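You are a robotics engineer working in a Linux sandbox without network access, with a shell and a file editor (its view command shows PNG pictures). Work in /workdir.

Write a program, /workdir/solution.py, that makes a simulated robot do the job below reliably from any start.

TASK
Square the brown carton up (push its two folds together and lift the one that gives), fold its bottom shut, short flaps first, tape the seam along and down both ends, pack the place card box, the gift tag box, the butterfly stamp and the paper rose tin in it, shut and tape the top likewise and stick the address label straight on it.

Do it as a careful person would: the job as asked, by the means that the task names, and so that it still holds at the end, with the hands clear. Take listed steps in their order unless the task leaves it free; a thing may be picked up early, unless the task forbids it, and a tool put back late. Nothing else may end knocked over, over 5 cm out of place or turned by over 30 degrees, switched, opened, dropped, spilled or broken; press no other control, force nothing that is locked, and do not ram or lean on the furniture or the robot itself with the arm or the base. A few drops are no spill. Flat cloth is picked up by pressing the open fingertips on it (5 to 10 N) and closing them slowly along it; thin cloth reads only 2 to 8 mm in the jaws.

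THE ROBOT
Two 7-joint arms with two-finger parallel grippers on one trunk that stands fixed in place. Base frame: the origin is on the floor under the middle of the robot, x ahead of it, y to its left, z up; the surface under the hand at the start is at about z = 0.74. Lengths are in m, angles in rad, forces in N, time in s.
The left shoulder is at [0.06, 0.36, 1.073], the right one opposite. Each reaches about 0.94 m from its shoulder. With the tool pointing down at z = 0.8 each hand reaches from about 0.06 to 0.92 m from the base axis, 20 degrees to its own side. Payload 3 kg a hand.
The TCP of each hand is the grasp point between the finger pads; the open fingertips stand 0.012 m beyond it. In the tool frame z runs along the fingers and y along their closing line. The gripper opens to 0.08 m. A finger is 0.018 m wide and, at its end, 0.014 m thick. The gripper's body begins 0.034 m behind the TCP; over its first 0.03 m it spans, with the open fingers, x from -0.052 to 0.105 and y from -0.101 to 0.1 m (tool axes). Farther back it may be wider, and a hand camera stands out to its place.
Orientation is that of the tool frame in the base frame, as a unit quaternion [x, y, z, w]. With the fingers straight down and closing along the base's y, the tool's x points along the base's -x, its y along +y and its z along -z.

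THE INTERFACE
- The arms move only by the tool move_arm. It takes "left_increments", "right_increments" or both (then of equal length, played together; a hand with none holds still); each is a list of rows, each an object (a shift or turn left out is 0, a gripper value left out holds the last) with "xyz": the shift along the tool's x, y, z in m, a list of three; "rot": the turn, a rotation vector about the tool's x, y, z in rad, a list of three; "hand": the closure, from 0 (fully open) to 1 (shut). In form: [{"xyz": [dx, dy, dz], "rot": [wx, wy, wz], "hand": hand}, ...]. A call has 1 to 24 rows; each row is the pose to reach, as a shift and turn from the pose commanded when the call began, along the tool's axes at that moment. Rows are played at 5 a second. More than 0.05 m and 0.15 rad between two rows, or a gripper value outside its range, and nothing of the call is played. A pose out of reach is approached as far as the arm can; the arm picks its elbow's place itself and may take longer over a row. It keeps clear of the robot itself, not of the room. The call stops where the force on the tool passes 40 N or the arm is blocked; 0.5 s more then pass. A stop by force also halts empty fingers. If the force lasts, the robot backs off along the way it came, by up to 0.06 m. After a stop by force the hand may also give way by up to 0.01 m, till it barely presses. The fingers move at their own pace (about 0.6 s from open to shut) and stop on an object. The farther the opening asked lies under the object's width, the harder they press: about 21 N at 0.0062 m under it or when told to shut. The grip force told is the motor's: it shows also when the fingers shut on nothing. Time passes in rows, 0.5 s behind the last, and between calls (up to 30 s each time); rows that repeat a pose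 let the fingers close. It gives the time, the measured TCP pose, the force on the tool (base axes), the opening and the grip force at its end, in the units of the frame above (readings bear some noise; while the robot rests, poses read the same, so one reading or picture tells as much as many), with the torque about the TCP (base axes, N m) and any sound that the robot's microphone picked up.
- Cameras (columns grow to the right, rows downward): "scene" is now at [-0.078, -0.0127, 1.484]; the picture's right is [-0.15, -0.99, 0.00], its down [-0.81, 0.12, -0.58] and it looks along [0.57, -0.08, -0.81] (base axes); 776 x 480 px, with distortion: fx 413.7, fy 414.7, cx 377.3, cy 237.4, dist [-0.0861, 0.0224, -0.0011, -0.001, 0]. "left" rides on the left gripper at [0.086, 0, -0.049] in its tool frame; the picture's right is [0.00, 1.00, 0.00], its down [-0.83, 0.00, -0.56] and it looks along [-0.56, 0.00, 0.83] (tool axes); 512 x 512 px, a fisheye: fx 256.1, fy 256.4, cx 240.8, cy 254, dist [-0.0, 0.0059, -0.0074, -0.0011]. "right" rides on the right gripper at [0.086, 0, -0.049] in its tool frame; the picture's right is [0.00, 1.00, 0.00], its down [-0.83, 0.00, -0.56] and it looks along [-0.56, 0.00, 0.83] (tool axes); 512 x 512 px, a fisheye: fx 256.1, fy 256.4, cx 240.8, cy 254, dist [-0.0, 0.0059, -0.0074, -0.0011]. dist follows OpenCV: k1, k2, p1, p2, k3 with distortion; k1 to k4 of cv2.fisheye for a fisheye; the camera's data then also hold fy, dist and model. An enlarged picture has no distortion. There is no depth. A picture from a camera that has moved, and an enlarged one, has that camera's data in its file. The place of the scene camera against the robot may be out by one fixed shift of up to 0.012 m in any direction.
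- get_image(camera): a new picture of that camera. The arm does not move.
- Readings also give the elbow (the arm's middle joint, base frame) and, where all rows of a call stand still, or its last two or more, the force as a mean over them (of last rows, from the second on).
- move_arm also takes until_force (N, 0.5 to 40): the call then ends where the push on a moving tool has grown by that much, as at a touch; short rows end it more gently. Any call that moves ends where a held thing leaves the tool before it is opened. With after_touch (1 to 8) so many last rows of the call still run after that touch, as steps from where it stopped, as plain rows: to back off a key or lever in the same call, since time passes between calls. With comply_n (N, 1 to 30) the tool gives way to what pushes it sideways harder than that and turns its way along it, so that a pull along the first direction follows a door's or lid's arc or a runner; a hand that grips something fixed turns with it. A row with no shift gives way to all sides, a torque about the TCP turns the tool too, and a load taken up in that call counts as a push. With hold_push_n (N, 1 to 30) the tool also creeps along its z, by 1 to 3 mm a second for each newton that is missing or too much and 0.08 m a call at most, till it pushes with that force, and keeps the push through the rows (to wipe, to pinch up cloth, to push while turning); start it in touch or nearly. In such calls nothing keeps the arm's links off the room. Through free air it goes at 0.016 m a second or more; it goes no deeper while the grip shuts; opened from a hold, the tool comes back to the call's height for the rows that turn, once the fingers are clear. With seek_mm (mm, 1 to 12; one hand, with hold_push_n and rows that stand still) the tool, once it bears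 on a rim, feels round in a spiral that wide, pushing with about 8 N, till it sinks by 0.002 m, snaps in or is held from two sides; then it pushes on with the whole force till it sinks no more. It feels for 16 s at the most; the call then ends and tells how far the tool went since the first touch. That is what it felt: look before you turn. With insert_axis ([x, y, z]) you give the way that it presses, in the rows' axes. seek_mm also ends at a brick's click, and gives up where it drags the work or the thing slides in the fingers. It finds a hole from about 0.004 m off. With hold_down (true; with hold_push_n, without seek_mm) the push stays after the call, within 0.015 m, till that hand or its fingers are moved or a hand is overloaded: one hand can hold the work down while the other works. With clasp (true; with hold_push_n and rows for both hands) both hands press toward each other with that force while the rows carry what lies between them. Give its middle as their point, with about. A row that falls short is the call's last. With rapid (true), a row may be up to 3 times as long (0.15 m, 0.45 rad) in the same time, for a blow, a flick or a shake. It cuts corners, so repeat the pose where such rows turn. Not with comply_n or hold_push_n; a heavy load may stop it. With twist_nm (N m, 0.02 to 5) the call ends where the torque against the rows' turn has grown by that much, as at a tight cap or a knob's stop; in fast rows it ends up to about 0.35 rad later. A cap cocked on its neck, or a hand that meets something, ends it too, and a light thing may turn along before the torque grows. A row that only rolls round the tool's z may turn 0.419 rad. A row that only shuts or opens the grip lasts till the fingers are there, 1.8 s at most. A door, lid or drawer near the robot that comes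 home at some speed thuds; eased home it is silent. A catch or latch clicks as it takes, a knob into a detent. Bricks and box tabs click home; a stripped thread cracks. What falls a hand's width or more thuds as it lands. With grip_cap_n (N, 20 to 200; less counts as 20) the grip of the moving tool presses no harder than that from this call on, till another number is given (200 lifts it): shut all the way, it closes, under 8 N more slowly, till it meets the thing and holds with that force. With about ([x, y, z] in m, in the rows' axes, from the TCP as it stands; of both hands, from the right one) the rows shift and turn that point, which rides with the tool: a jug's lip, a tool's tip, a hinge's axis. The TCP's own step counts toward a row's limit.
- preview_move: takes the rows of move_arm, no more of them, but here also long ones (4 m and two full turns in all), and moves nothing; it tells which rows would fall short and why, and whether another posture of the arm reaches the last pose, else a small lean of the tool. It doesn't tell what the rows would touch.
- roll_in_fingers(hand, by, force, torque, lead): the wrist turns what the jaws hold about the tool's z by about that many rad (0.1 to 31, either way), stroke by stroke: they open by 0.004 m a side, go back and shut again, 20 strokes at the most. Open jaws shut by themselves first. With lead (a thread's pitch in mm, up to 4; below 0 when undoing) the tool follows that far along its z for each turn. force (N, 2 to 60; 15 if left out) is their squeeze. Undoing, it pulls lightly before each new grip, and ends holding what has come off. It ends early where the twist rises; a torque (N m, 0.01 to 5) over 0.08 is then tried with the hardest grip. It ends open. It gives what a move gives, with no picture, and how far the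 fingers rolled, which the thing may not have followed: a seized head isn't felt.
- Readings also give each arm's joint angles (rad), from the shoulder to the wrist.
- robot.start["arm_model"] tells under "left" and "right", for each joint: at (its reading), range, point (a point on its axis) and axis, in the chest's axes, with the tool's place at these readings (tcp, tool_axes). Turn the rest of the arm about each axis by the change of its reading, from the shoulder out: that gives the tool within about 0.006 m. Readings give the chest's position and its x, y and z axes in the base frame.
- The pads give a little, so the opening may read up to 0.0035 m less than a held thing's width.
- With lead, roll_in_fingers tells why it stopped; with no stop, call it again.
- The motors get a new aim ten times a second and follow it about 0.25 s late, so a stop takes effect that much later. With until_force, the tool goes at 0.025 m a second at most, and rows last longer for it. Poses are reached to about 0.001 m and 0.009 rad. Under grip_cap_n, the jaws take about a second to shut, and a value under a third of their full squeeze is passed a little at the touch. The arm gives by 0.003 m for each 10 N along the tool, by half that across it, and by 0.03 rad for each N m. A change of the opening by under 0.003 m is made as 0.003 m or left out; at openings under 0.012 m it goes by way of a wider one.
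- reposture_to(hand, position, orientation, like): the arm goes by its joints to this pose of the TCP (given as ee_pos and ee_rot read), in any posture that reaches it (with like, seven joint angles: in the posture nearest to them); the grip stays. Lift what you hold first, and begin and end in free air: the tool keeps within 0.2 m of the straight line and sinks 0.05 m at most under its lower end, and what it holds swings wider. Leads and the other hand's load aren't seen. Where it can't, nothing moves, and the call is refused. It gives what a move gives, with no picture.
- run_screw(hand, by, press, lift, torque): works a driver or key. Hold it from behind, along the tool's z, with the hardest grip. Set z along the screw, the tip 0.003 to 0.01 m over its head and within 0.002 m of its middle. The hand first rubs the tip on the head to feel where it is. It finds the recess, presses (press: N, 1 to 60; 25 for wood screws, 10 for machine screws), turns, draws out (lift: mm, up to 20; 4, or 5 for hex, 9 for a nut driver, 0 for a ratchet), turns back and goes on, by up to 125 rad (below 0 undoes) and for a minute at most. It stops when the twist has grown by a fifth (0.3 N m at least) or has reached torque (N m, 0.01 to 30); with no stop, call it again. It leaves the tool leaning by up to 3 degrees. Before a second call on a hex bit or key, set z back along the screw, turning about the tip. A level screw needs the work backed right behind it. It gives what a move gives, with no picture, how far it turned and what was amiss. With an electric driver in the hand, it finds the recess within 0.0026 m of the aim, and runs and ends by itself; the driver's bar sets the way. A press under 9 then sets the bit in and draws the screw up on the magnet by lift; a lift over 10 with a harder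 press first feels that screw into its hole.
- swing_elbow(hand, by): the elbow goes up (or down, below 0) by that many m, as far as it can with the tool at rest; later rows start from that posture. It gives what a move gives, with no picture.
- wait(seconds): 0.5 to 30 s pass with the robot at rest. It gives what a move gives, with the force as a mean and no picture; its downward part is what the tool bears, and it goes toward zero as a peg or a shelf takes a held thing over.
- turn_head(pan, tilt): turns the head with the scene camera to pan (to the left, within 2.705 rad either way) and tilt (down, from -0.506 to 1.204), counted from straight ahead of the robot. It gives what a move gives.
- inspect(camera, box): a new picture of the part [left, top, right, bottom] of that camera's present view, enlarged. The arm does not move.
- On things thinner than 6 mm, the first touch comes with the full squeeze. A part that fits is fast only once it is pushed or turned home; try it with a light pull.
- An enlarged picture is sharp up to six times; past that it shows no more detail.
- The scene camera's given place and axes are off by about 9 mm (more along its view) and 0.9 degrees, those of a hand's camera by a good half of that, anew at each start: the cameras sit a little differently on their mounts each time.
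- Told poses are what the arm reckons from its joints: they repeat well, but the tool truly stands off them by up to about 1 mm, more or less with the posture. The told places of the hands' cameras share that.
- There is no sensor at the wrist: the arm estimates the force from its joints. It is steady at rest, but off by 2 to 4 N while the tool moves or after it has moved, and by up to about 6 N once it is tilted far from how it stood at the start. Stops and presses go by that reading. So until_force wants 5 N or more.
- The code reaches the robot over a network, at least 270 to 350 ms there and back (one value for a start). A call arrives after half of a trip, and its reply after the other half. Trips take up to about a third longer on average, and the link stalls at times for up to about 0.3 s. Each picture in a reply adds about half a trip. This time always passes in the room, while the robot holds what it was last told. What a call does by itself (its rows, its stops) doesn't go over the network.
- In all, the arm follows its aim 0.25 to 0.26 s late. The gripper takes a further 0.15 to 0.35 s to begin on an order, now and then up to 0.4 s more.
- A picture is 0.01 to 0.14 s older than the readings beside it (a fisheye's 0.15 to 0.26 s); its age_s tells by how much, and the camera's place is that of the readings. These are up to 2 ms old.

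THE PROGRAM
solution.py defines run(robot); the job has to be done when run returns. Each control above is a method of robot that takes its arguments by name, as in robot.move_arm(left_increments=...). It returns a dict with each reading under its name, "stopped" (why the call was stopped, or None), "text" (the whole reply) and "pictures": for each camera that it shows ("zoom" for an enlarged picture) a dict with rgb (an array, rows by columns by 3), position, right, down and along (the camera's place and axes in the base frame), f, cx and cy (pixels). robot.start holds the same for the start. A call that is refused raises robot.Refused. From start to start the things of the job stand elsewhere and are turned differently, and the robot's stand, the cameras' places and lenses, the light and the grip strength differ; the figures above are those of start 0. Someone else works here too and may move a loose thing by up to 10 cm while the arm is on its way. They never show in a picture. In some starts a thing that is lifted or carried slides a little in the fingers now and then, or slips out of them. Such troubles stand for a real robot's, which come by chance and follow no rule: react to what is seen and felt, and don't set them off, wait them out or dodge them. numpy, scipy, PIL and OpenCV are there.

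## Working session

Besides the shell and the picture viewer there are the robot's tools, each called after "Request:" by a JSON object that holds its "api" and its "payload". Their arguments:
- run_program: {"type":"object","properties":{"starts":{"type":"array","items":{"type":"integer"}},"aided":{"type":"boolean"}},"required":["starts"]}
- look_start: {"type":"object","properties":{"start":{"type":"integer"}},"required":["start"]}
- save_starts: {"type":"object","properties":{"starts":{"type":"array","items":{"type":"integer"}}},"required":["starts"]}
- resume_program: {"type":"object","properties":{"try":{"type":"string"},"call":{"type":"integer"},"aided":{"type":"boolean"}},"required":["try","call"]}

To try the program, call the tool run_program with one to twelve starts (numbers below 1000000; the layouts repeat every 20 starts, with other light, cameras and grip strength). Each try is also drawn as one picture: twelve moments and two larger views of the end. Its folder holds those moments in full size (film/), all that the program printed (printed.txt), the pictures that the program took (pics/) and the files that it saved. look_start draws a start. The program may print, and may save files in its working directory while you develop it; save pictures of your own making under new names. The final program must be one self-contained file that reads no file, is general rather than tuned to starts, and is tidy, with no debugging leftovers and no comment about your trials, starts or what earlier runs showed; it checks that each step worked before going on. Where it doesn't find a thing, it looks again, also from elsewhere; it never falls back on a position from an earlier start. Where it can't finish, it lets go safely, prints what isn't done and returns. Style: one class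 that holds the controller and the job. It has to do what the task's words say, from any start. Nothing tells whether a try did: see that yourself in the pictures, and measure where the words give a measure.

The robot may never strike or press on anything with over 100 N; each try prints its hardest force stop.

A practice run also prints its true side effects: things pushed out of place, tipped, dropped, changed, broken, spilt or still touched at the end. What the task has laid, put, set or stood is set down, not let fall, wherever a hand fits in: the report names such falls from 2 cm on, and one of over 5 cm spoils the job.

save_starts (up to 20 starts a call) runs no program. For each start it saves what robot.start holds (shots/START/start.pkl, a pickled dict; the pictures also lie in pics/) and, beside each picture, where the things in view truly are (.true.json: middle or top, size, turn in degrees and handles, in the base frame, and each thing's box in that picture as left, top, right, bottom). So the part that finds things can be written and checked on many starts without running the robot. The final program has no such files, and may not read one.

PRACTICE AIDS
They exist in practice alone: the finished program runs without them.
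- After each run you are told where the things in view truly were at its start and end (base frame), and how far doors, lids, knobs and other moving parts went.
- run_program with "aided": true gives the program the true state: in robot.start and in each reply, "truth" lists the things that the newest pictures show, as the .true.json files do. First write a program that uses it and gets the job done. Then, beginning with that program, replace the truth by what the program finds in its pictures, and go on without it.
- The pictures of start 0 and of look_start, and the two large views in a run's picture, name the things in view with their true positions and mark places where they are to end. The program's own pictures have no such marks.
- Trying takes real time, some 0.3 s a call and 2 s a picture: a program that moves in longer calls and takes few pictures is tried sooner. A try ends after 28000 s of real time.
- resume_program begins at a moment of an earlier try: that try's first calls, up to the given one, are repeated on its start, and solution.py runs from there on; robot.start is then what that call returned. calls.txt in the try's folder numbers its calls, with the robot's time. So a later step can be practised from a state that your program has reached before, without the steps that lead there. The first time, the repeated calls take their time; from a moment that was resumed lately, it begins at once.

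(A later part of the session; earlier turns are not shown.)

Request:
{"api": "run_program", "payload": {"starts": [409,410,412,413,414,415,416,417,418,419]}}

```text
start 409: the program ran to its end; ended at 1192 s after 550 calls; force stops 0; side effects: none; picture: runs/168_start409/film.png
truly, at the start (base frame, m): brown carton middle [0.539, 0.087, 0.742], turned -99.0 degrees; place card box middle [0.575, 0.316, 0.762], turned 173.0 degrees; brown carton inside top [0.495, 0.094, 0.818], turned -99.0 degrees; gift tag box middle [0.482, 0.324, 0.76], turned 173.0 degrees; butterfly stamp middle [0.591, 0.447, 0.759], turned 178.0 degrees; paper rose tin middle [0.498, 0.458, 0.762], turned 173.0 degrees; address label middle [0.521, -0.459, 0.815], turned -68.0 degrees; order board middle [0.536, 0.383, 0.743], turned 173.0 degrees; brown carton back bottom flap middle [0.427, -0.047, 0.751], turned to 0.0 degrees (shut 90.0, open 0.0); brown carton back wall middle [0.515, -0.061, 0.751], turned to 178.0 degrees (shut 90.0, open 0.0); brown carton front bottom flap middle [0.451, 0.101, 0.742], turned to 0.0 degrees (shut 90.0, open 0.0); brown carton back top flap middle [0.603, -0.076, 0.751], turned to 0.0 degrees (shut 90.0, open 0.0); brown carton left bottom flap middle [0.461, 0.135, 0.748], turned to 0.0 degrees (shut 90.0, open 0.0); brown carton left wall middle [0.545, 0.121, 0.748], turned to 2.0 degrees (shut 90.0, open 0.0); red parcel tape gun middle [0.536, -0.279, 0.769], turned 3.0 degrees; brown carton left top flap middle [0.629, 0.108, 0.748], turned to 0.0 degrees (shut 90.0, open 0.0)
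truly, at the end (base frame, m): brown carton middle [0.598, 0.075, 0.792], turned -108.0 degrees; address label middle [0.559, 0.086, 0.845], turned -18.0 degrees; label feeder middle [0.545, -0.449, 0.777], turned -68.0 degrees; brown carton left top flap middle [0.547, 0.165, 0.839], turned to 90.0 degrees (shut 90.0, open 0.0); red parcel tape gun middle [0.536, -0.271, 0.769], turned 0.0 degrees; order board middle [0.536, 0.383, 0.743], turned 173.0 degrees; brown carton left wall middle [0.557, 0.202, 0.792], turned to 87.5 degrees (shut 90.0, open 0.0); brown carton front top flap middle [0.562, 0.087, 0.843], turned to 90.2 degrees (shut 90.0, open 0.0); brown carton back top flap middle [0.486, 0.104, 0.843], turned to 90.2 degrees (shut 90.0, open 0.0); brown carton back wall middle [0.45, 0.115, 0.793], turned to 92.5 degrees (shut 90.0, open 0.0); carton leaflet middle [0.795, 0.106, 0.873], turned -99.0 degrees
truly, parts that move: brown carton back bottom flap turns from 90 (shut) to 0 (open) degrees: 0 at the start, 0 to 90.3 on the way, 89.9 at the end; brown carton back wall turns from 90 (shut) to 0 (open) degrees: 178 at the start, 45.9 to 178 on the way, 92.5 at the end; brown carton front bottom flap turns from 90 (shut) to 0 (open) degrees: 0 at the start, 0 to 90.3 on the way, 90 at the end; brown carton back top flap turns from 90 (shut) to 0 (open) degrees: 0 at the start, -87.3 to 90.4 on the way, 90.2 at the end; brown carton left bottom flap turns from 90 (shut) to 0 (open) degrees: 0 at the start, 0 to 168.5 on the way, 89.7 at the end; brown carton left wall turns from 90 (shut) to 0 (open) degrees: 2 at the start, 2 to 134.1 on the way, 87.5 at the end; brown carton left top flap turns from 90 (shut) to 0 (open) degrees: 0 at the start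, 0 to 168.4 on the way, 90 at the end; brown carton right top flap turns from 90 (shut) to 0 (open) degrees: -0 at the start, -0 to 171.9 on the way, 91.6 at the end
The job is done.

start 410: the program ran to its end; ended at 345 s after 145 calls; force stops 0; side effects: oc gun is still touched; picture: runs/168_start410/film.png
truly, at the start (base frame, m): brown carton middle [0.439, 0.207, 0.742], turned -79.0 degrees; place card box middle [0.639, 0.53, 0.762], turned -140.0 degrees; brown carton inside top [0.395, 0.198, 0.818], turned -79.0 degrees; gift tag box middle [0.569, 0.467, 0.76], turned -140.0 degrees; butterfly stamp middle [0.554, 0.631, 0.759], turned -135.0 degrees; paper rose tin middle [0.482, 0.57, 0.762], turned -140.0 degrees; address label middle [0.406, -0.306, 0.815], turned -82.0 degrees; brown carton back wall middle [0.468, 0.06, 0.751], turned to 178.0 degrees (shut 90.0, open 0.0); brown carton back top flap middle [0.555, 0.077, 0.751], turned to -0.0 degrees (shut 90.0, open 0.0); order board middle [0.563, 0.547, 0.743], turned -140.0 degrees; brown carton back bottom flap middle [0.381, 0.042, 0.751], turned to 0.0 degrees (shut 90.0, open 0.0); carton leaflet middle [0.705, 0.156, 0.873], turned -89.0 degrees; red parcel tape gun middle [0.414, -0.124, 0.769], turned -12.0 degrees; brown carton front top flap middle [0.526, 0.224, 0.742], turned to 0.0 degrees (shut 90.0, open 0.0); brown carton left wall middle [0.432, 0.241, 0.748], turned to 2.0 degrees (shut 90.0, open 0.0); brown carton front bottom flap middle [0.352, 0.189, 0.742], turned to 0.0 degrees (shut 90.0, open 0.0)
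truly, at the end (base frame, m): brown carton middle [0.382, 0.258, 0.866], turned -105.0 degrees; place card box middle [0.639, 0.53, 0.762], turned -140.0 degrees; gift tag box middle [0.569, 0.467, 0.76], turned -140.0 degrees; butterfly stamp middle [0.554, 0.631, 0.759], turned -135.0 degrees; paper rose tin middle [0.482, 0.57, 0.762], turned -140.0 degrees; address label middle [0.406, -0.306, 0.815], turned -82.0 degrees; brown carton left bottom flap middle [0.473, 0.307, 0.912], turned to 91.2 degrees (shut 90.0, open 0.0); brown carton back bottom flap middle [0.5, 0.22, 0.94], turned to 53.3 degrees (shut 90.0, open 0.0); brown carton left wall middle [0.484, 0.343, 0.866], turned to 87.4 degrees (shut 90.0, open 0.0); brown carton front bottom flap middle [0.412, 0.25, 0.94], turned to 53.3 degrees (shut 90.0, open 0.0); brown carton back wall middle [0.529, 0.212, 0.866], turned to 92.6 degrees (shut 90.0, open 0.0); brown carton left top flap middle [0.484, 0.343, 0.782], turned to 0.0 degrees (shut 90.0, open 0.0); brown carton right bottom flap middle [0.439, 0.163, 0.913], turned to 90.1 degrees (shut 90.0, open 0.0); label feeder middle [0.432, -0.302, 0.777], turned -82.0 degrees; brown carton back top flap middle [0.529, 0.213, 0.778], turned to 1.2 degrees (shut 90.0, open 0.0); carton leaflet middle [0.705, 0.156, 0.873], turned -89.0 degrees
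truly, parts that move: brown carton back wall turns from 90 (shut) to 0 (open) degrees: 178 at the start, 46.3 to 178 on the way, 92.6 at the end; brown carton back top flap turns from 90 (shut) to 0 (open) degrees: -0 at the start, -0.2 to 1.9 on the way, 1.2 at the end; brown carton back bottom flap turns from 90 (shut) to 0 (open) degrees: 0 at the start, 0 to 90.3 on the way, 53.3 at the end; brown carton front top flap turns from 90 (shut) to 0 (open) degrees: 0 at the start, -0.6 to 0.7 on the way, 0.4 at the end; brown carton left wall turns from 90 (shut) to 0 (open) degrees: 2 at the start, 2 to 133.7 on the way, 87.4 at the end; brown carton front bottom flap turns from 90 (shut) to 0 (open) degrees: 0 at the start, 0 to 90.3 on the way, 53.3 at the end; brown carton left top flap turns from 90 (shut) to 0 (open) degrees: 0 at the start, 0 to 0 on the way, 0 at the end; brown carton right bottom flap turns from 90 (shut) to 0 (open) degrees: -0 at the start, -0 to 166.8 on the way, 90.1 at the end
Trouble: the gun slipped out of the right hand.
Trouble: the gun is not to be seen.
Trouble: the gun is not to be seen.
Not done: tape the bottom, turn the carton over, spread the top flaps, pack the place card box, pack the gift tag box, pack the butterfly stamp, pack the paper rose tin, fold the top shut, tape the top, stick the label on.

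start 412: the program ran to its end; ended at 1265 s after 574 calls; force stops 0; side effects: none; picture: runs/168_start412/film.png
truly, at the start (base frame, m): brown carton middle [0.487, 0.25, 0.742], turned -83.0 degrees; place card box middle [0.551, 0.504, 0.762], turned 99.0 degrees; brown carton inside top [0.443, 0.245, 0.818], turned -83.0 degrees; gift tag box middle [0.534, 0.597, 0.76], turned 99.0 degrees; butterfly stamp middle [0.681, 0.524, 0.759], turned 104.0 degrees; paper rose tin middle [0.667, 0.617, 0.762], turned 99.0 degrees; address label middle [0.476, -0.317, 0.815], turned -105.0 degrees; brown carton back wall middle [0.505, 0.101, 0.751], turned to 178.0 degrees (shut 90.0, open 0.0); brown carton back bottom flap middle [0.416, 0.091, 0.751], turned to 0.0 degrees (shut 90.0, open 0.0); brown carton back top flap middle [0.593, 0.111, 0.751], turned to 0.0 degrees (shut 90.0, open 0.0); brown carton left wall middle [0.483, 0.285, 0.748], turned to 2.0 degrees (shut 90.0, open 0.0); order board middle [0.605, 0.56, 0.743], turned 99.0 degrees; brown carton left bottom flap middle [0.399, 0.275, 0.748], turned to 0.0 degrees (shut 90.0, open 0.0); red parcel tape gun middle [0.477, -0.132, 0.769], turned 10.0 degrees; brown carton left top flap middle [0.568, 0.295, 0.748], turned to 0.0 degrees (shut 90.0, open 0.0); brown carton front bottom flap middle [0.399, 0.24, 0.742], turned to 0.0 degrees (shut 90.0, open 0.0)
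truly, at the end (base frame, m): brown carton middle [0.6, 0.166, 0.792], turned -108.0 degrees; address label middle [0.561, 0.169, 0.845], turned 162.0 degrees; brown carton left top flap middle [0.55, 0.256, 0.839], turned to 90.0 degrees (shut 90.0, open 0.0); brown carton left wall middle [0.561, 0.293, 0.792], turned to 87.5 degrees (shut 90.0, open 0.0); label feeder middle [0.501, -0.323, 0.777], turned -105.0 degrees; brown carton front top flap middle [0.564, 0.178, 0.843], turned to 90.3 degrees (shut 90.0, open 0.0); brown carton back top flap middle [0.488, 0.196, 0.843], turned to 90.1 degrees (shut 90.0, open 0.0); order board middle [0.605, 0.56, 0.743], turned 99.0 degrees; brown carton back wall middle [0.452, 0.208, 0.793], turned to 92.5 degrees (shut 90.0, open 0.0); brown carton right top flap middle [0.502, 0.117, 0.838], turned to 91.5 degrees (shut 90.0, open 0.0); tea towel middle [0.745, -0.586, 0.756], its own corners [[0.72, -0.513, 0.741], [0.617, -0.609, 0.741], [0.862, -0.639, 0.744], [0.793, -0.471, 0.742]], 28% lying open; brown carton right wall middle [0.491, 0.08, 0.792], turned to 87.5 degrees (shut 90.0, open 0.0); red parcel tape gun middle [0.459, -0.113, 0.769], turned 10.0 degrees; carton leaflet middle [0.776, 0.078, 0.873], turned -95.0 degrees
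truly, parts that move: brown carton back wall turns from 90 (shut) to 0 (open) degrees: 178 at the start, 45.8 to 178 on the way, 92.5 at the end; brown carton back bottom flap turns from 90 (shut) to 0 (open) degrees: 0 at the start, 0 to 90.3 on the way, 89.9 at the end; brown carton back top flap turns from 90 (shut) to 0 (open) degrees: 0 at the start, -86.9 to 90.4 on the way, 90.1 at the end; brown carton left wall turns from 90 (shut) to 0 (open) degrees: 2 at the start, 2 to 134.2 on the way, 87.5 at the end; brown carton left bottom flap turns from 90 (shut) to 0 (open) degrees: 0 at the start, 0 to 168.2 on the way, 89.7 at the end; brown carton left top flap turns from 90 (shut) to 0 (open) degrees: 0 at the start, 0 to 167.8 on the way, 90 at the end; brown carton front bottom flap turns from 90 (shut) to 0 (open) degrees: 0 at the start, 0 to 90.3 on the way, 90 at the end; brown carton front top flap turns from 90 (shut) to 0 (open) degrees: 0 at the start, -86.3 to 90.3 on the way, 90.3 at the end
The job is done.

start 413: the program ran to its end; ended at 1312 s after 609 calls; force stops 0; side effects: none; picture: runs/168_start413/film.png
truly, at the start (base frame, m): brown carton middle [0.416, 0.106, 0.742], turned -80.0 degrees; place card box middle [0.405, 0.375, 0.762], turned 122.0 degrees; brown carton inside top [0.372, 0.098, 0.818], turned -80.0 degrees; gift tag box middle [0.353, 0.454, 0.76], turned 122.0 degrees; butterfly stamp middle [0.518, 0.445, 0.759], turned 127.0 degrees; paper rose tin middle [0.468, 0.525, 0.762], turned 122.0 degrees; address label middle [0.459, -0.399, 0.815], turned -115.0 degrees; brown carton back top flap middle [0.531, -0.026, 0.751], turned to 0.0 degrees (shut 90.0, open 0.0); brown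 carton front top flap middle [0.504, 0.122, 0.742], turned to 0.0 degrees (shut 90.0, open 0.0); brown carton back wall middle [0.443, -0.042, 0.751], turned to 178.0 degrees (shut 90.0, open 0.0); brown carton left top flap middle [0.493, 0.156, 0.748], turned to 0.0 degrees (shut 90.0, open 0.0); brown carton left wall middle [0.41, 0.14, 0.748], turned to 2.0 degrees (shut 90.0, open 0.0); brown carton back bottom flap middle [0.356, -0.058, 0.751], turned to 0.0 degrees (shut 90.0, open 0.0); brown carton front bottom flap middle [0.329, 0.09, 0.742], turned to 0.0 degrees (shut 90.0, open 0.0); brown carton left bottom flap middle [0.326, 0.125, 0.748], turned to 0.0 degrees (shut 90.0, open 0.0); order board middle [0.433, 0.448, 0.743], turned 122.0 degrees
truly, at the end (base frame, m): brown carton middle [0.558, 0.095, 0.792], turned -106.0 degrees; address label middle [0.521, 0.11, 0.845], turned -16.0 degrees; label feeder middle [0.483, -0.41, 0.777], turned -115.0 degrees; brown carton left top flap middle [0.505, 0.185, 0.839], turned to 90.8 degrees (shut 90.0, open 0.0); brown carton left wall middle [0.515, 0.222, 0.792], turned to 88.2 degrees (shut 90.0, open 0.0); order board middle [0.433, 0.448, 0.743], turned 122.0 degrees; red parcel tape gun middle [0.445, -0.216, 0.769], turned -10.0 degrees; brown carton front top flap middle [0.521, 0.106, 0.843], turned to 90.3 degrees (shut 90.0, open 0.0); brown carton back top flap middle [0.446, 0.123, 0.843], turned to 90.1 degrees (shut 90.0, open 0.0); brown carton back wall middle [0.409, 0.134, 0.793], turned to 91.8 degrees (shut 90.0, open 0.0); tea towel middle [0.695, -0.686, 0.756], its own corners [[0.67, -0.613, 0.741], [0.567, -0.709, 0.741], [0.812, -0.739, 0.744], [0.743, -0.571, 0.742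]], 28% lying open
truly, parts that move: brown carton back top flap turns from 90 (shut) to 0 (open) degrees: 0 at the start, -86.5 to 90.3 on the way, 90.1 at the end; brown carton front top flap turns from 90 (shut) to 0 (open) degrees: 0 at the start, -87 to 90.4 on the way, 90.3 at the end; brown carton back wall turns from 90 (shut) to 0 (open) degrees: 178 at the start, 46.3 to 178 on the way, 91.8 at the end; brown carton left top flap turns from 90 (shut) to 0 (open) degrees: 0 at the start, 0 to 171.8 on the way, 90.8 at the end; brown carton left wall turns from 90 (shut) to 0 (open) degrees: 2 at the start, 2 to 133.7 on the way, 88.2 at the end; brown carton back bottom flap turns from 90 (shut) to 0 (open) degrees: 0 at the start, 0 to 90.3 on the way, 90 at the end; brown carton front bottom flap turns from 90 (shut) to 0 (open) degrees: 0 at the start, 0 to 90.3 on the way, 90 at the end; brown carton left bottom flap turns from 90 (shut) to 0 (open) degrees: 0 at the start, 0 to 170.3 on the way, 89.7 at the end
Trouble: the gun slipped out of the right hand.
The job is done.

start 414: the program ran to its end; ended at 1311 s after 592 calls; force stops 0; side effects: none; picture: runs/168_start414/film.png
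truly, at the start (base frame, m): brown carton middle [0.415, 0.064, 0.742], turned -66.0 degrees; place card box middle [0.416, 0.329, 0.762], turned 81.0 degrees; brown carton inside top [0.374, 0.046, 0.818], turned -66.0 degrees; gift tag box middle [0.428, 0.423, 0.76], turned 81.0 degrees; butterfly stamp middle [0.546, 0.309, 0.759], turned 86.0 degrees; paper rose tin middle [0.561, 0.402, 0.762], turned 81.0 degrees; address label middle [0.499, -0.448, 0.815], turned -82.0 degrees; order board middle [0.484, 0.366, 0.743], turned 81.0 degrees; brown carton back bottom flap middle [0.393, -0.109, 0.751], turned to 0.0 degrees (shut 90.0, open 0.0); brown carton back wall middle [0.475, -0.074, 0.751], turned to 178.0 degrees (shut 90.0, open 0.0); brown carton front bottom flap middle [0.333, 0.028, 0.742], turned to 0.0 degrees (shut 90.0, open 0.0); brown carton left bottom flap middle [0.323, 0.062, 0.748], turned to 0.0 degrees (shut 90.0, open 0.0); brown carton back top flap middle [0.556, -0.038, 0.751], turned to 0.0 degrees (shut 90.0, open 0.0); brown carton left wall middle [0.401, 0.096, 0.748], turned to 2.0 degrees (shut 90.0, open 0.0); brown carton front top flap middle [0.496, 0.099, 0.742], turned to 0.0 degrees (shut 90.0, open 0.0); brown carton left top flap middle [0.479, 0.13, 0.748], turned to 0.0 degrees (shut 90.0, open 0.0)
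truly, at the end (base frame, m): brown carton middle [0.579, 0.044, 0.792], turned -108.0 degrees; address label middle [0.543, 0.06, 0.845], turned -18.0 degrees; label feeder middle [0.524, -0.444, 0.777], turned -82.0 degrees; red parcel tape gun middle [0.511, -0.255, 0.769], turned 6.0 degrees; order board middle [0.485, 0.368, 0.743], turned 82.0 degrees; brown carton left top flap middle [0.529, 0.135, 0.839], turned to 90.0 degrees (shut 90.0, open 0.0); brown carton left wall middle [0.54, 0.171, 0.792], turned to 87.6 degrees (shut 90.0, open 0.0); brown carton front top flap middle [0.543, 0.056, 0.843], turned to 90.3 degrees (shut 90.0, open 0.0); brown carton back top flap middle [0.467, 0.074, 0.843], turned to 90.1 degrees (shut 90.0, open 0.0)
truly, parts that move: brown carton back bottom flap turns from 90 (shut) to 0 (open) degrees: 0 at the start, 0 to 90.3 on the way, 90 at the end; brown carton back wall turns from 90 (shut) to 0 (open) degrees: 178 at the start, 45.6 to 178 on the way, 92.4 at the end; brown carton front bottom flap turns from 90 (shut) to 0 (open) degrees: 0 at the start, 0 to 90.3 on the way, 90 at the end; brown carton left bottom flap turns from 90 (shut) to 0 (open) degrees: 0 at the start, 0 to 171.6 on the way, 89.7 at the end; brown carton back top flap turns from 90 (shut) to 0 (open) degrees: 0 at the start, -88.1 to 90.3 on the way, 90.1 at the end; brown carton left wall turns from 90 (shut) to 0 (open) degrees: 2 at the start, 2 to 134.4 on the way, 87.6 at the end; brown carton front top flap turns from 90 (shut) to 0 (open) degrees: 0 at the start, -86.9 to 90.3 on the way, 90.3 at the end; brown carton left top flap turns from 90 (shut) to 0 (open) degrees: 0 at the start, 0 to 168.1 on the way, 90 at the end
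Trouble: the paper rose tin slipped out of the left hand.
The job is done.

start 415: the program ran to its end; ended at 1173 s after 539 calls; force stops 0; side effects: none; picture: runs/168_start415/film.png
truly, at the start (base frame, m): brown carton middle [0.49, 0.011, 0.742], turned -77.0 degrees; place card box middle [0.546, 0.297, 0.762], turned 93.0 degrees; brown carton inside top [0.447, 0.001, 0.818], turned -77.0 degrees; gift tag box middle [0.537, 0.391, 0.76], turned 93.0 degrees; butterfly stamp middle [0.678, 0.305, 0.759], turned 98.0 degrees; paper rose tin middle [0.672, 0.399, 0.762], turned 93.0 degrees; address label middle [0.537, -0.517, 0.815], turned -81.0 degrees; carton leaflet middle [0.759, -0.045, 0.873], turned -87.0 degrees; brown carton back top flap middle [0.611, -0.114, 0.751], turned to -0.0 degrees (shut 90.0, open 0.0); order board middle [0.605, 0.348, 0.743], turned 93.0 degrees; brown carton back wall middle [0.525, -0.135, 0.751], turned to 178.0 degrees (shut 90.0, open 0.0); brown carton left wall middle [0.482, 0.046, 0.748], turned to 2.0 degrees (shut 90.0, open 0.0); brown carton left top flap middle [0.565, 0.065, 0.748], turned to 0.0 degrees (shut 90.0, open 0.0); brown carton front top flap middle [0.577, 0.032, 0.742], turned to 0.0 degrees (shut 90.0, open 0.0); brown carton left bottom flap middle [0.4, 0.026, 0.748], turned to 0.0 degrees (shut 90.0, open 0.0); red parcel tape gun middle [0.56, -0.345, 0.769], turned -3.0 degrees
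truly, at the end (base frame, m): brown carton middle [0.557, 0.036, 0.792], turned -108.0 degrees; address label middle [0.52, 0.046, 0.845], turned -18.0 degrees; red parcel tape gun middle [0.562, -0.333, 0.769], turned -3.0 degrees; label feeder middle [0.563, -0.513, 0.777], turned -81.0 degrees; order board middle [0.605, 0.348, 0.743], turned 93.0 degrees; brown carton left top flap middle [0.506, 0.126, 0.839], turned to 90.0 degrees (shut 90.0, open 0.0); brown carton left wall middle [0.516, 0.163, 0.792], turned to 87.5 degrees (shut 90.0, open 0.0); brown carton front top flap middle [0.52, 0.048, 0.843], turned to 90.3 degrees (shut 90.0, open 0.0); brown carton back top flap middle [0.445, 0.065, 0.843], turned to 90.1 degrees (shut 90.0, open 0.0)
truly, parts that move: brown carton back top flap turns from 90 (shut) to 0 (open) degrees: -0 at the start, -86.1 to 90.3 on the way, 90.1 at the end; brown carton back wall turns from 90 (shut) to 0 (open) degrees: 178 at the start, 45.6 to 178 on the way, 92.5 at the end; brown carton left wall turns from 90 (shut) to 0 (open) degrees: 2 at the start, 2 to 134.4 on the way, 87.5 at the end; brown carton left top flap turns from 90 (shut) to 0 (open) degrees: 0 at the start, 0 to 168.1 on the way, 90 at the end; brown carton front top flap turns from 90 (shut) to 0 (open) degrees: 0 at the start, -87.5 to 90.3 on the way, 90.3 at the end; brown carton left bottom flap turns from 90 (shut) to 0 (open) degrees: 0 at the start, 0 to 167.9 on the way, 89.7 at the end; brown carton back bottom flap turns from 90 (shut) to 0 (open) degrees: 0 at the start, -1.5 to 90.3 on the way, 90 at the end; brown carton right wall turns from 90 (shut) to 0 (open) degrees: 2 at the start, 2 to 90.2 on the way, 87.5 at the end
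The job is done.

start 416: the program ran to its end; ended at 1222 s after 554 calls; force stops 0; side effects: none; picture: runs/168_start416/film.png
truly, at the start (base frame, m): brown carton middle [0.51, 0.17, 0.742], turned -90.0 degrees; place card box middle [0.686, 0.567, 0.762], turned -45.0 degrees; brown carton inside top [0.465, 0.17, 0.818], turned -90.0 degrees; gift tag box middle [0.755, 0.503, 0.76], turned -45.0 degrees; butterfly stamp middle [0.593, 0.473, 0.759], turned -40.0 degrees; paper rose tin middle [0.66, 0.407, 0.762], turned -45.0 degrees; address label middle [0.544, -0.335, 0.815], turned -90.0 degrees; brown carton back top flap middle [0.599, 0.02, 0.751], turned to 0.0 degrees (shut 90.0, open 0.0); brown carton back wall middle [0.51, 0.02, 0.751], turned to 178.0 degrees (shut 90.0, open 0.0); carton leaflet middle [0.83, 0.08, 0.873], turned -90.0 degrees; brown carton front top flap middle [0.599, 0.17, 0.742], turned to 0.0 degrees (shut 90.0, open 0.0); brown carton back bottom flap middle [0.421, 0.02, 0.751], turned to 0.0 degrees (shut 90.0, open 0.0); brown carton left top flap middle [0.595, 0.205, 0.748], turned to 0.0 degrees (shut 90.0, open 0.0); brown carton left wall middle [0.51, 0.205, 0.748], turned to 2.0 degrees (shut 90.0, open 0.0); red parcel tape gun middle [0.53, -0.19, 0.769], turned 0.0 degrees; brown carton front bottom flap middle [0.421, 0.17, 0.742], turned to 0.0 degrees (shut 90.0, open 0.0)
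truly, at the end (base frame, m): brown carton middle [0.588, 0.179, 0.792], turned -108.0 degrees; address label middle [0.554, 0.195, 0.845], turned -18.0 degrees; brown carton left top flap middle [0.538, 0.269, 0.839], turned to 90.9 degrees (shut 90.0, open 0.0); brown carton left wall middle [0.548, 0.306, 0.792], turned to 87.5 degrees (shut 90.0, open 0.0); label feeder middle [0.57, -0.335, 0.777], turned -90.0 degrees; brown carton front top flap middle [0.552, 0.191, 0.843], turned to 90.3 degrees (shut 90.0, open 0.0); brown carton back top flap middle [0.476, 0.208, 0.843], turned to 90.1 degrees (shut 90.0, open 0.0); order board middle [0.676, 0.49, 0.743], turned -45.0 degrees; brown carton back wall middle [0.44, 0.22, 0.792], turned to 92.5 degrees (shut 90.0, open 0.0); red parcel tape gun middle [0.511, -0.195, 0.769], turned -6.0 degrees; brown carton right top flap middle [0.49, 0.13, 0.839], turned to 90.5 degrees (shut 90.0, open 0.0); brown carton right wall middle [0.48, 0.093, 0.792], turned to 87.5 degrees (shut 90.0, open 0.0); tea towel middle [0.795, -0.636, 0.756], its own corners [[0.77, -0.563, 0.741], [0.667, -0.659, 0.741], [0.912, -0.689, 0.744], [0.843, -0.521, 0.742]], 28% lying open
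truly, parts that move: brown carton back top flap turns from 90 (shut) to 0 (open) degrees: 0 at the start, -88.1 to 90.3 on the way, 90.1 at the end; brown carton back wall turns from 90 (shut) to 0 (open) degrees: 178 at the start, 45.8 to 178 on the way, 92.5 at the end; brown carton front top flap turns from 90 (shut) to 0 (open) degrees: 0 at the start, -86.6 to 90.4 on the way, 90.3 at the end; brown carton back bottom flap turns from 90 (shut) to 0 (open) degrees: 0 at the start, 0 to 90.3 on the way, 90 at the end; brown carton left top flap turns from 90 (shut) to 0 (open) degrees: 0 at the start, 0 to 171.3 on the way, 90.9 at the end; brown carton left wall turns from 90 (shut) to 0 (open) degrees: 2 at the start, 2 to 134.2 on the way, 87.5 at the end; brown carton front bottom flap turns from 90 (shut) to 0 (open) degrees: 0 at the start, 0 to 90.3 on the way, 90 at the end; brown carton left bottom flap turns from 90 (shut) to 0 (open) degrees: 0 at the start, 0 to 170.5 on the way, 89.7 at the end
The job is done.

start 417: the program ran to its end; ended at 1357 s after 607 calls; force stops 0; side effects: none; picture: runs/168_start417/film.png
truly, at the start (base frame, m): brown carton middle [0.529, 0.083, 0.742], turned -105.0 degrees; place card box middle [0.623, 0.389, 0.762], turned -81.0 degrees; brown carton inside top [0.486, 0.094, 0.818], turned -105.0 degrees; gift tag box middle [0.641, 0.297, 0.76], turned -81.0 degrees; butterfly stamp middle [0.493, 0.368, 0.759], turned -76.0 degrees; paper rose tin middle [0.508, 0.275, 0.762], turned -81.0 degrees; address label middle [0.572, -0.517, 0.815], turned -75.0 degrees; order board middle [0.57, 0.333, 0.743], turned -81.0 degrees; brown carton back wall middle [0.49, -0.062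, 0.751], turned to 178.0 degrees (shut 90.0, open 0.0); brown carton back top flap middle [0.576, -0.085, 0.751], turned to 0.0 degrees (shut 90.0, open 0.0); brown carton back bottom flap middle [0.404, -0.039, 0.751], turned to 0.0 degrees (shut 90.0, open 0.0); red parcel tape gun middle [0.526, -0.307, 0.769], turned 2.0 degrees; brown carton front top flap middle [0.614, 0.06, 0.742], turned to 0.0 degrees (shut 90.0, open 0.0); brown carton left bottom flap middle [0.456, 0.139, 0.748], turned to 0.0 degrees (shut 90.0, open 0.0); brown carton left wall middle [0.538, 0.117, 0.748], turned to 2.0 degrees (shut 90.0, open 0.0); brown carton left top flap middle [0.62, 0.095, 0.748], turned to 0.0 degrees (shut 90.0, open 0.0)
truly, at the end (base frame, m): brown carton middle [0.583, 0.04, 0.792], turned -107.0 degrees; address label middle [0.546, 0.053, 0.845], turned -17.0 degrees; label feeder middle [0.597, -0.511, 0.777], turned -75.0 degrees; red parcel tape gun middle [0.523, -0.303, 0.769], turned 4.0 degrees; order board middle [0.57, 0.333, 0.743], turned -81.0 degrees; brown carton left top flap middle [0.531, 0.129, 0.839], turned to 89.9 degrees (shut 90.0, open 0.0); brown carton left wall middle [0.541, 0.166, 0.792], turned to 87.5 degrees (shut 90.0, open 0.0); brown carton front top flap middle [0.546, 0.051, 0.843], turned to 90.2 degrees (shut 90.0, open 0.0); brown carton back top flap middle [0.471, 0.067, 0.843], turned to 90.1 degrees (shut 90.0, open 0.0)
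truly, parts that move: brown carton back wall turns from 90 (shut) to 0 (open) degrees: 178 at the start, 45 to 178 on the way, 92.5 at the end; brown carton back top flap turns from 90 (shut) to 0 (open) degrees: 0 at the start, -85.9 to 90.4 on the way, 90.1 at the end; brown carton back bottom flap turns from 90 (shut) to 0 (open) degrees: 0 at the start, -1.3 to 90.3 on the way, 89.9 at the end; brown carton front top flap turns from 90 (shut) to 0 (open) degrees: 0 at the start, -87.2 to 90.3 on the way, 90.2 at the end; brown carton left bottom flap turns from 90 (shut) to 0 (open) degrees: 0 at the start, 0 to 166.1 on the way, 89.7 at the end; brown carton left wall turns from 90 (shut) to 0 (open) degrees: 2 at the start, 2 to 135 on the way, 87.5 at the end; brown carton left top flap turns from 90 (shut) to 0 (open) degrees: 0 at the start, 0 to 166.3 on the way, 89.9 at the end; brown carton right top flap turns from 90 (shut) to 0 (open) degrees: -0 at the start, -0 to 170.8 on the way, 91.7 at the end
Trouble: the place card box slipped out of the left hand.
Trouble: the gun slipped out of the right hand.
The job is done.

start 418: the program ran to its end; ended at 1218 s after 572 calls; force stops 0; side effects: none; picture: runs/168_start418/film.png
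truly, at the start (base frame, m): brown carton middle [0.452, 0.01, 0.742], turned -79.0 degrees; place card box middle [0.463, 0.24, 0.762], turned 148.0 degrees; brown carton inside top [0.408, 0.001, 0.818], turned -79.0 degrees; gift tag box middle [0.382, 0.287, 0.76], turned 148.0 degrees; butterfly stamp middle [0.533, 0.352, 0.759], turned 153.0 degrees; paper rose tin middle [0.453, 0.402, 0.762], turned 148.0 degrees; address label middle [0.501, -0.527, 0.815], turned -70.0 degrees; carton leaflet middle [0.767, 0.033, 0.873], turned -94.0 degrees; order board middle [0.456, 0.317, 0.743], turned 148.0 degrees; brown carton back top flap middle [0.567, -0.121, 0.751], turned to 0.0 degrees (shut 90.0, open 0.0); brown carton back wall middle [0.48, -0.138, 0.751], turned to 178.0 degrees (shut 90.0, open 0.0); brown carton front top flap middle [0.539, 0.026, 0.742], turned to 0.0 degrees (shut 90.0, open 0.0); brown carton left top flap middle [0.528, 0.06, 0.748], turned to 0.0 degrees (shut 90.0, open 0.0); red parcel tape gun middle [0.487, -0.323, 0.769], turned 6.0 degrees; brown carton left wall middle [0.445, 0.044, 0.748], turned to 2.0 degrees (shut 90.0, open 0.0); brown carton back bottom flap middle [0.393, -0.154, 0.751], turned to 0.0 degrees (shut 90.0, open 0.0)
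truly, at the end (base frame, m): brown carton middle [0.498, -0.011, 0.792], turned -107.0 degrees; address label middle [0.458, 0.001, 0.845], turned -17.0 degrees; red parcel tape gun middle [0.566, -0.312, 0.769], turned 8.0 degrees; label feeder middle [0.525, -0.518, 0.777], turned -70.0 degrees; order board middle [0.456, 0.317, 0.743], turned 148.0 degrees; brown carton left wall middle [0.457, 0.117, 0.792], turned to 88.1 degrees (shut 90.0, open 0.0); brown carton left top flap middle [0.447, 0.08, 0.839], turned to 90.0 degrees (shut 90.0, open 0.0)
truly, parts that move: brown carton back top flap turns from 90 (shut) to 0 (open) degrees: 0 at the start, -86 to 90.3 on the way, 90.2 at the end; brown carton back wall turns from 90 (shut) to 0 (open) degrees: 178 at the start, 45.4 to 178 on the way, 91.9 at the end; brown carton front top flap turns from 90 (shut) to 0 (open) degrees: 0 at the start, -87.2 to 90.3 on the way, 90.3 at the end; brown carton left top flap turns from 90 (shut) to 0 (open) degrees: 0 at the start, 0 to 169.1 on the way, 90 at the end; brown carton left wall turns from 90 (shut) to 0 (open) degrees: 2 at the start, 2 to 134.6 on the way, 88.1 at the end; brown carton back bottom flap turns from 90 (shut) to 0 (open) degrees: 0 at the start, 0 to 90.3 on the way, 90 at the end; brown carton right top flap turns from 90 (shut) to 0 (open) degrees: -0 at the start, -0 to 171.3 on the way, 90.7 at the end; brown carton right wall turns from 90 (shut) to 0 (open) degrees: 2 at the start, 2 to 134.6 on the way, 88.1 at the end
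The job is done.

start 419: the program ran to its end; ended at 1437 s after 672 calls; force stops 0; side effects: none; picture: runs/168_start419/film.png
truly, at the start (base frame, m): brown carton middle [0.356, 0.149, 0.742], turned -85.0 degrees; place card box middle [0.442, 0.388, 0.762], turned 100.0 degrees; brown carton inside top [0.312, 0.146, 0.818], turned -85.0 degrees; gift tag box middle [0.423, 0.48, 0.76], turned 100.0 degrees; butterfly stamp middle [0.572, 0.41, 0.759], turned 105.0 degrees; paper rose tin middle [0.556, 0.502, 0.762], turned 100.0 degrees; address label middle [0.469, -0.418, 0.815], turned -94.0 degrees; order board middle [0.495, 0.445, 0.743], turned 100.0 degrees; brown carton back wall middle [0.369, 0.0, 0.751], turned to 178.0 degrees (shut 90.0, open 0.0); brown carton back top flap middle [0.457, 0.008, 0.751], turned to 0.0 degrees (shut 90.0, open 0.0); brown carton left top flap middle [0.438, 0.192, 0.748], turned to 0.0 degrees (shut 90.0, open 0.0); brown carton front top flap middle [0.445, 0.157, 0.742], turned to 0.0 degrees (shut 90.0, open 0.0); brown carton left wall middle [0.353, 0.184, 0.748], turned to 2.0 degrees (shut 90.0, open 0.0); brown carton back bottom flap middle [0.28, -0.007, 0.751], turned to 0.0 degrees (shut 90.0, open 0.0); brown carton front bottom flap middle [0.268, 0.142, 0.742], turned to 0.0 degrees (shut 90.0, open 0.0); brown carton left bottom flap middle [0.268, 0.177, 0.748], turned to 0.0 degrees (shut 90.0, open 0.0)
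truly, at the end (base frame, m): brown carton middle [0.498, 0.12, 0.792], turned -108.0 degrees; paper rose tin middle [0.407, 0.144, 0.819], turned -83.0 degrees; address label middle [0.469, -0.418, 0.815], turned -94.0 degrees; label feeder middle [0.494, -0.42, 0.777], turned -94.0 degrees; brown carton left top flap middle [0.447, 0.211, 0.839], turned to 90.2 degrees (shut 90.0, open 0.0); red parcel tape gun middle [0.524, -0.284, 0.769], turned 25.0 degrees; order board middle [0.495, 0.445, 0.743], turned 100.0 degrees; brown carton front top flap middle [0.461, 0.132, 0.843], turned to 90.3 degrees (shut 90.0, open 0.0); brown carton back top flap middle [0.386, 0.149, 0.843], turned to 90.3 degrees (shut 90.0, open 0.0); carton leaflet middle [0.722, 0.074, 0.873], turned -83.0 degrees; tea towel middle [0.695, -0.685, 0.756], its own corners [[0.67, -0.613, 0.741], [0.567, -0.709, 0.741], [0.812, -0.739, 0.744], [0.743, -0.57, 0.742]], 28% lying open; brown carton back wall middle [0.349, 0.161, 0.792], turned to 92.5 degrees (shut 90.0, open 0.0)
truly, parts that move: brown carton back wall turns from 90 (shut) to 0 (open) degrees: 178 at the start, 46.1 to 178 on the way, 92.5 at the end; brown carton back top flap turns from 90 (shut) to 0 (open) degrees: 0 at the start, -85.5 to 90.4 on the way, 90.3 at the end; brown carton left top flap turns from 90 (shut) to 0 (open) degrees: 0 at the start, 0 to 167.1 on the way, 90.2 at the end; brown carton front top flap turns from 90 (shut) to 0 (open) degrees: 0 at the start, -86.6 to 90.4 on the way, 90.3 at the end; brown carton left wall turns from 90 (shut) to 0 (open) degrees: 2 at the start, 2 to 133.9 on the way, 87.5 at the end; brown carton back bottom flap turns from 90 (shut) to 0 (open) degrees: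 0 at the start, 0 to 90.3 on the way, 90 at the end; brown carton front bottom flap turns from 90 (shut) to 0 (open) degrees: 0 at the start, 0 to 90.4 on the way, 90 at the end; brown carton left bottom flap turns from 90 (shut) to 0 (open) degrees: 0 at the start, 0 to 171.4 on the way, 89.7 at the end
Trouble: the gun slipped out of the right hand.
Trouble: the gun could not be moved.
Trouble: the gun could not be moved.
Trouble: the gun could not be moved.
Trouble: the gun could not be moved.
Not done: tape the top, stick the label on.
```

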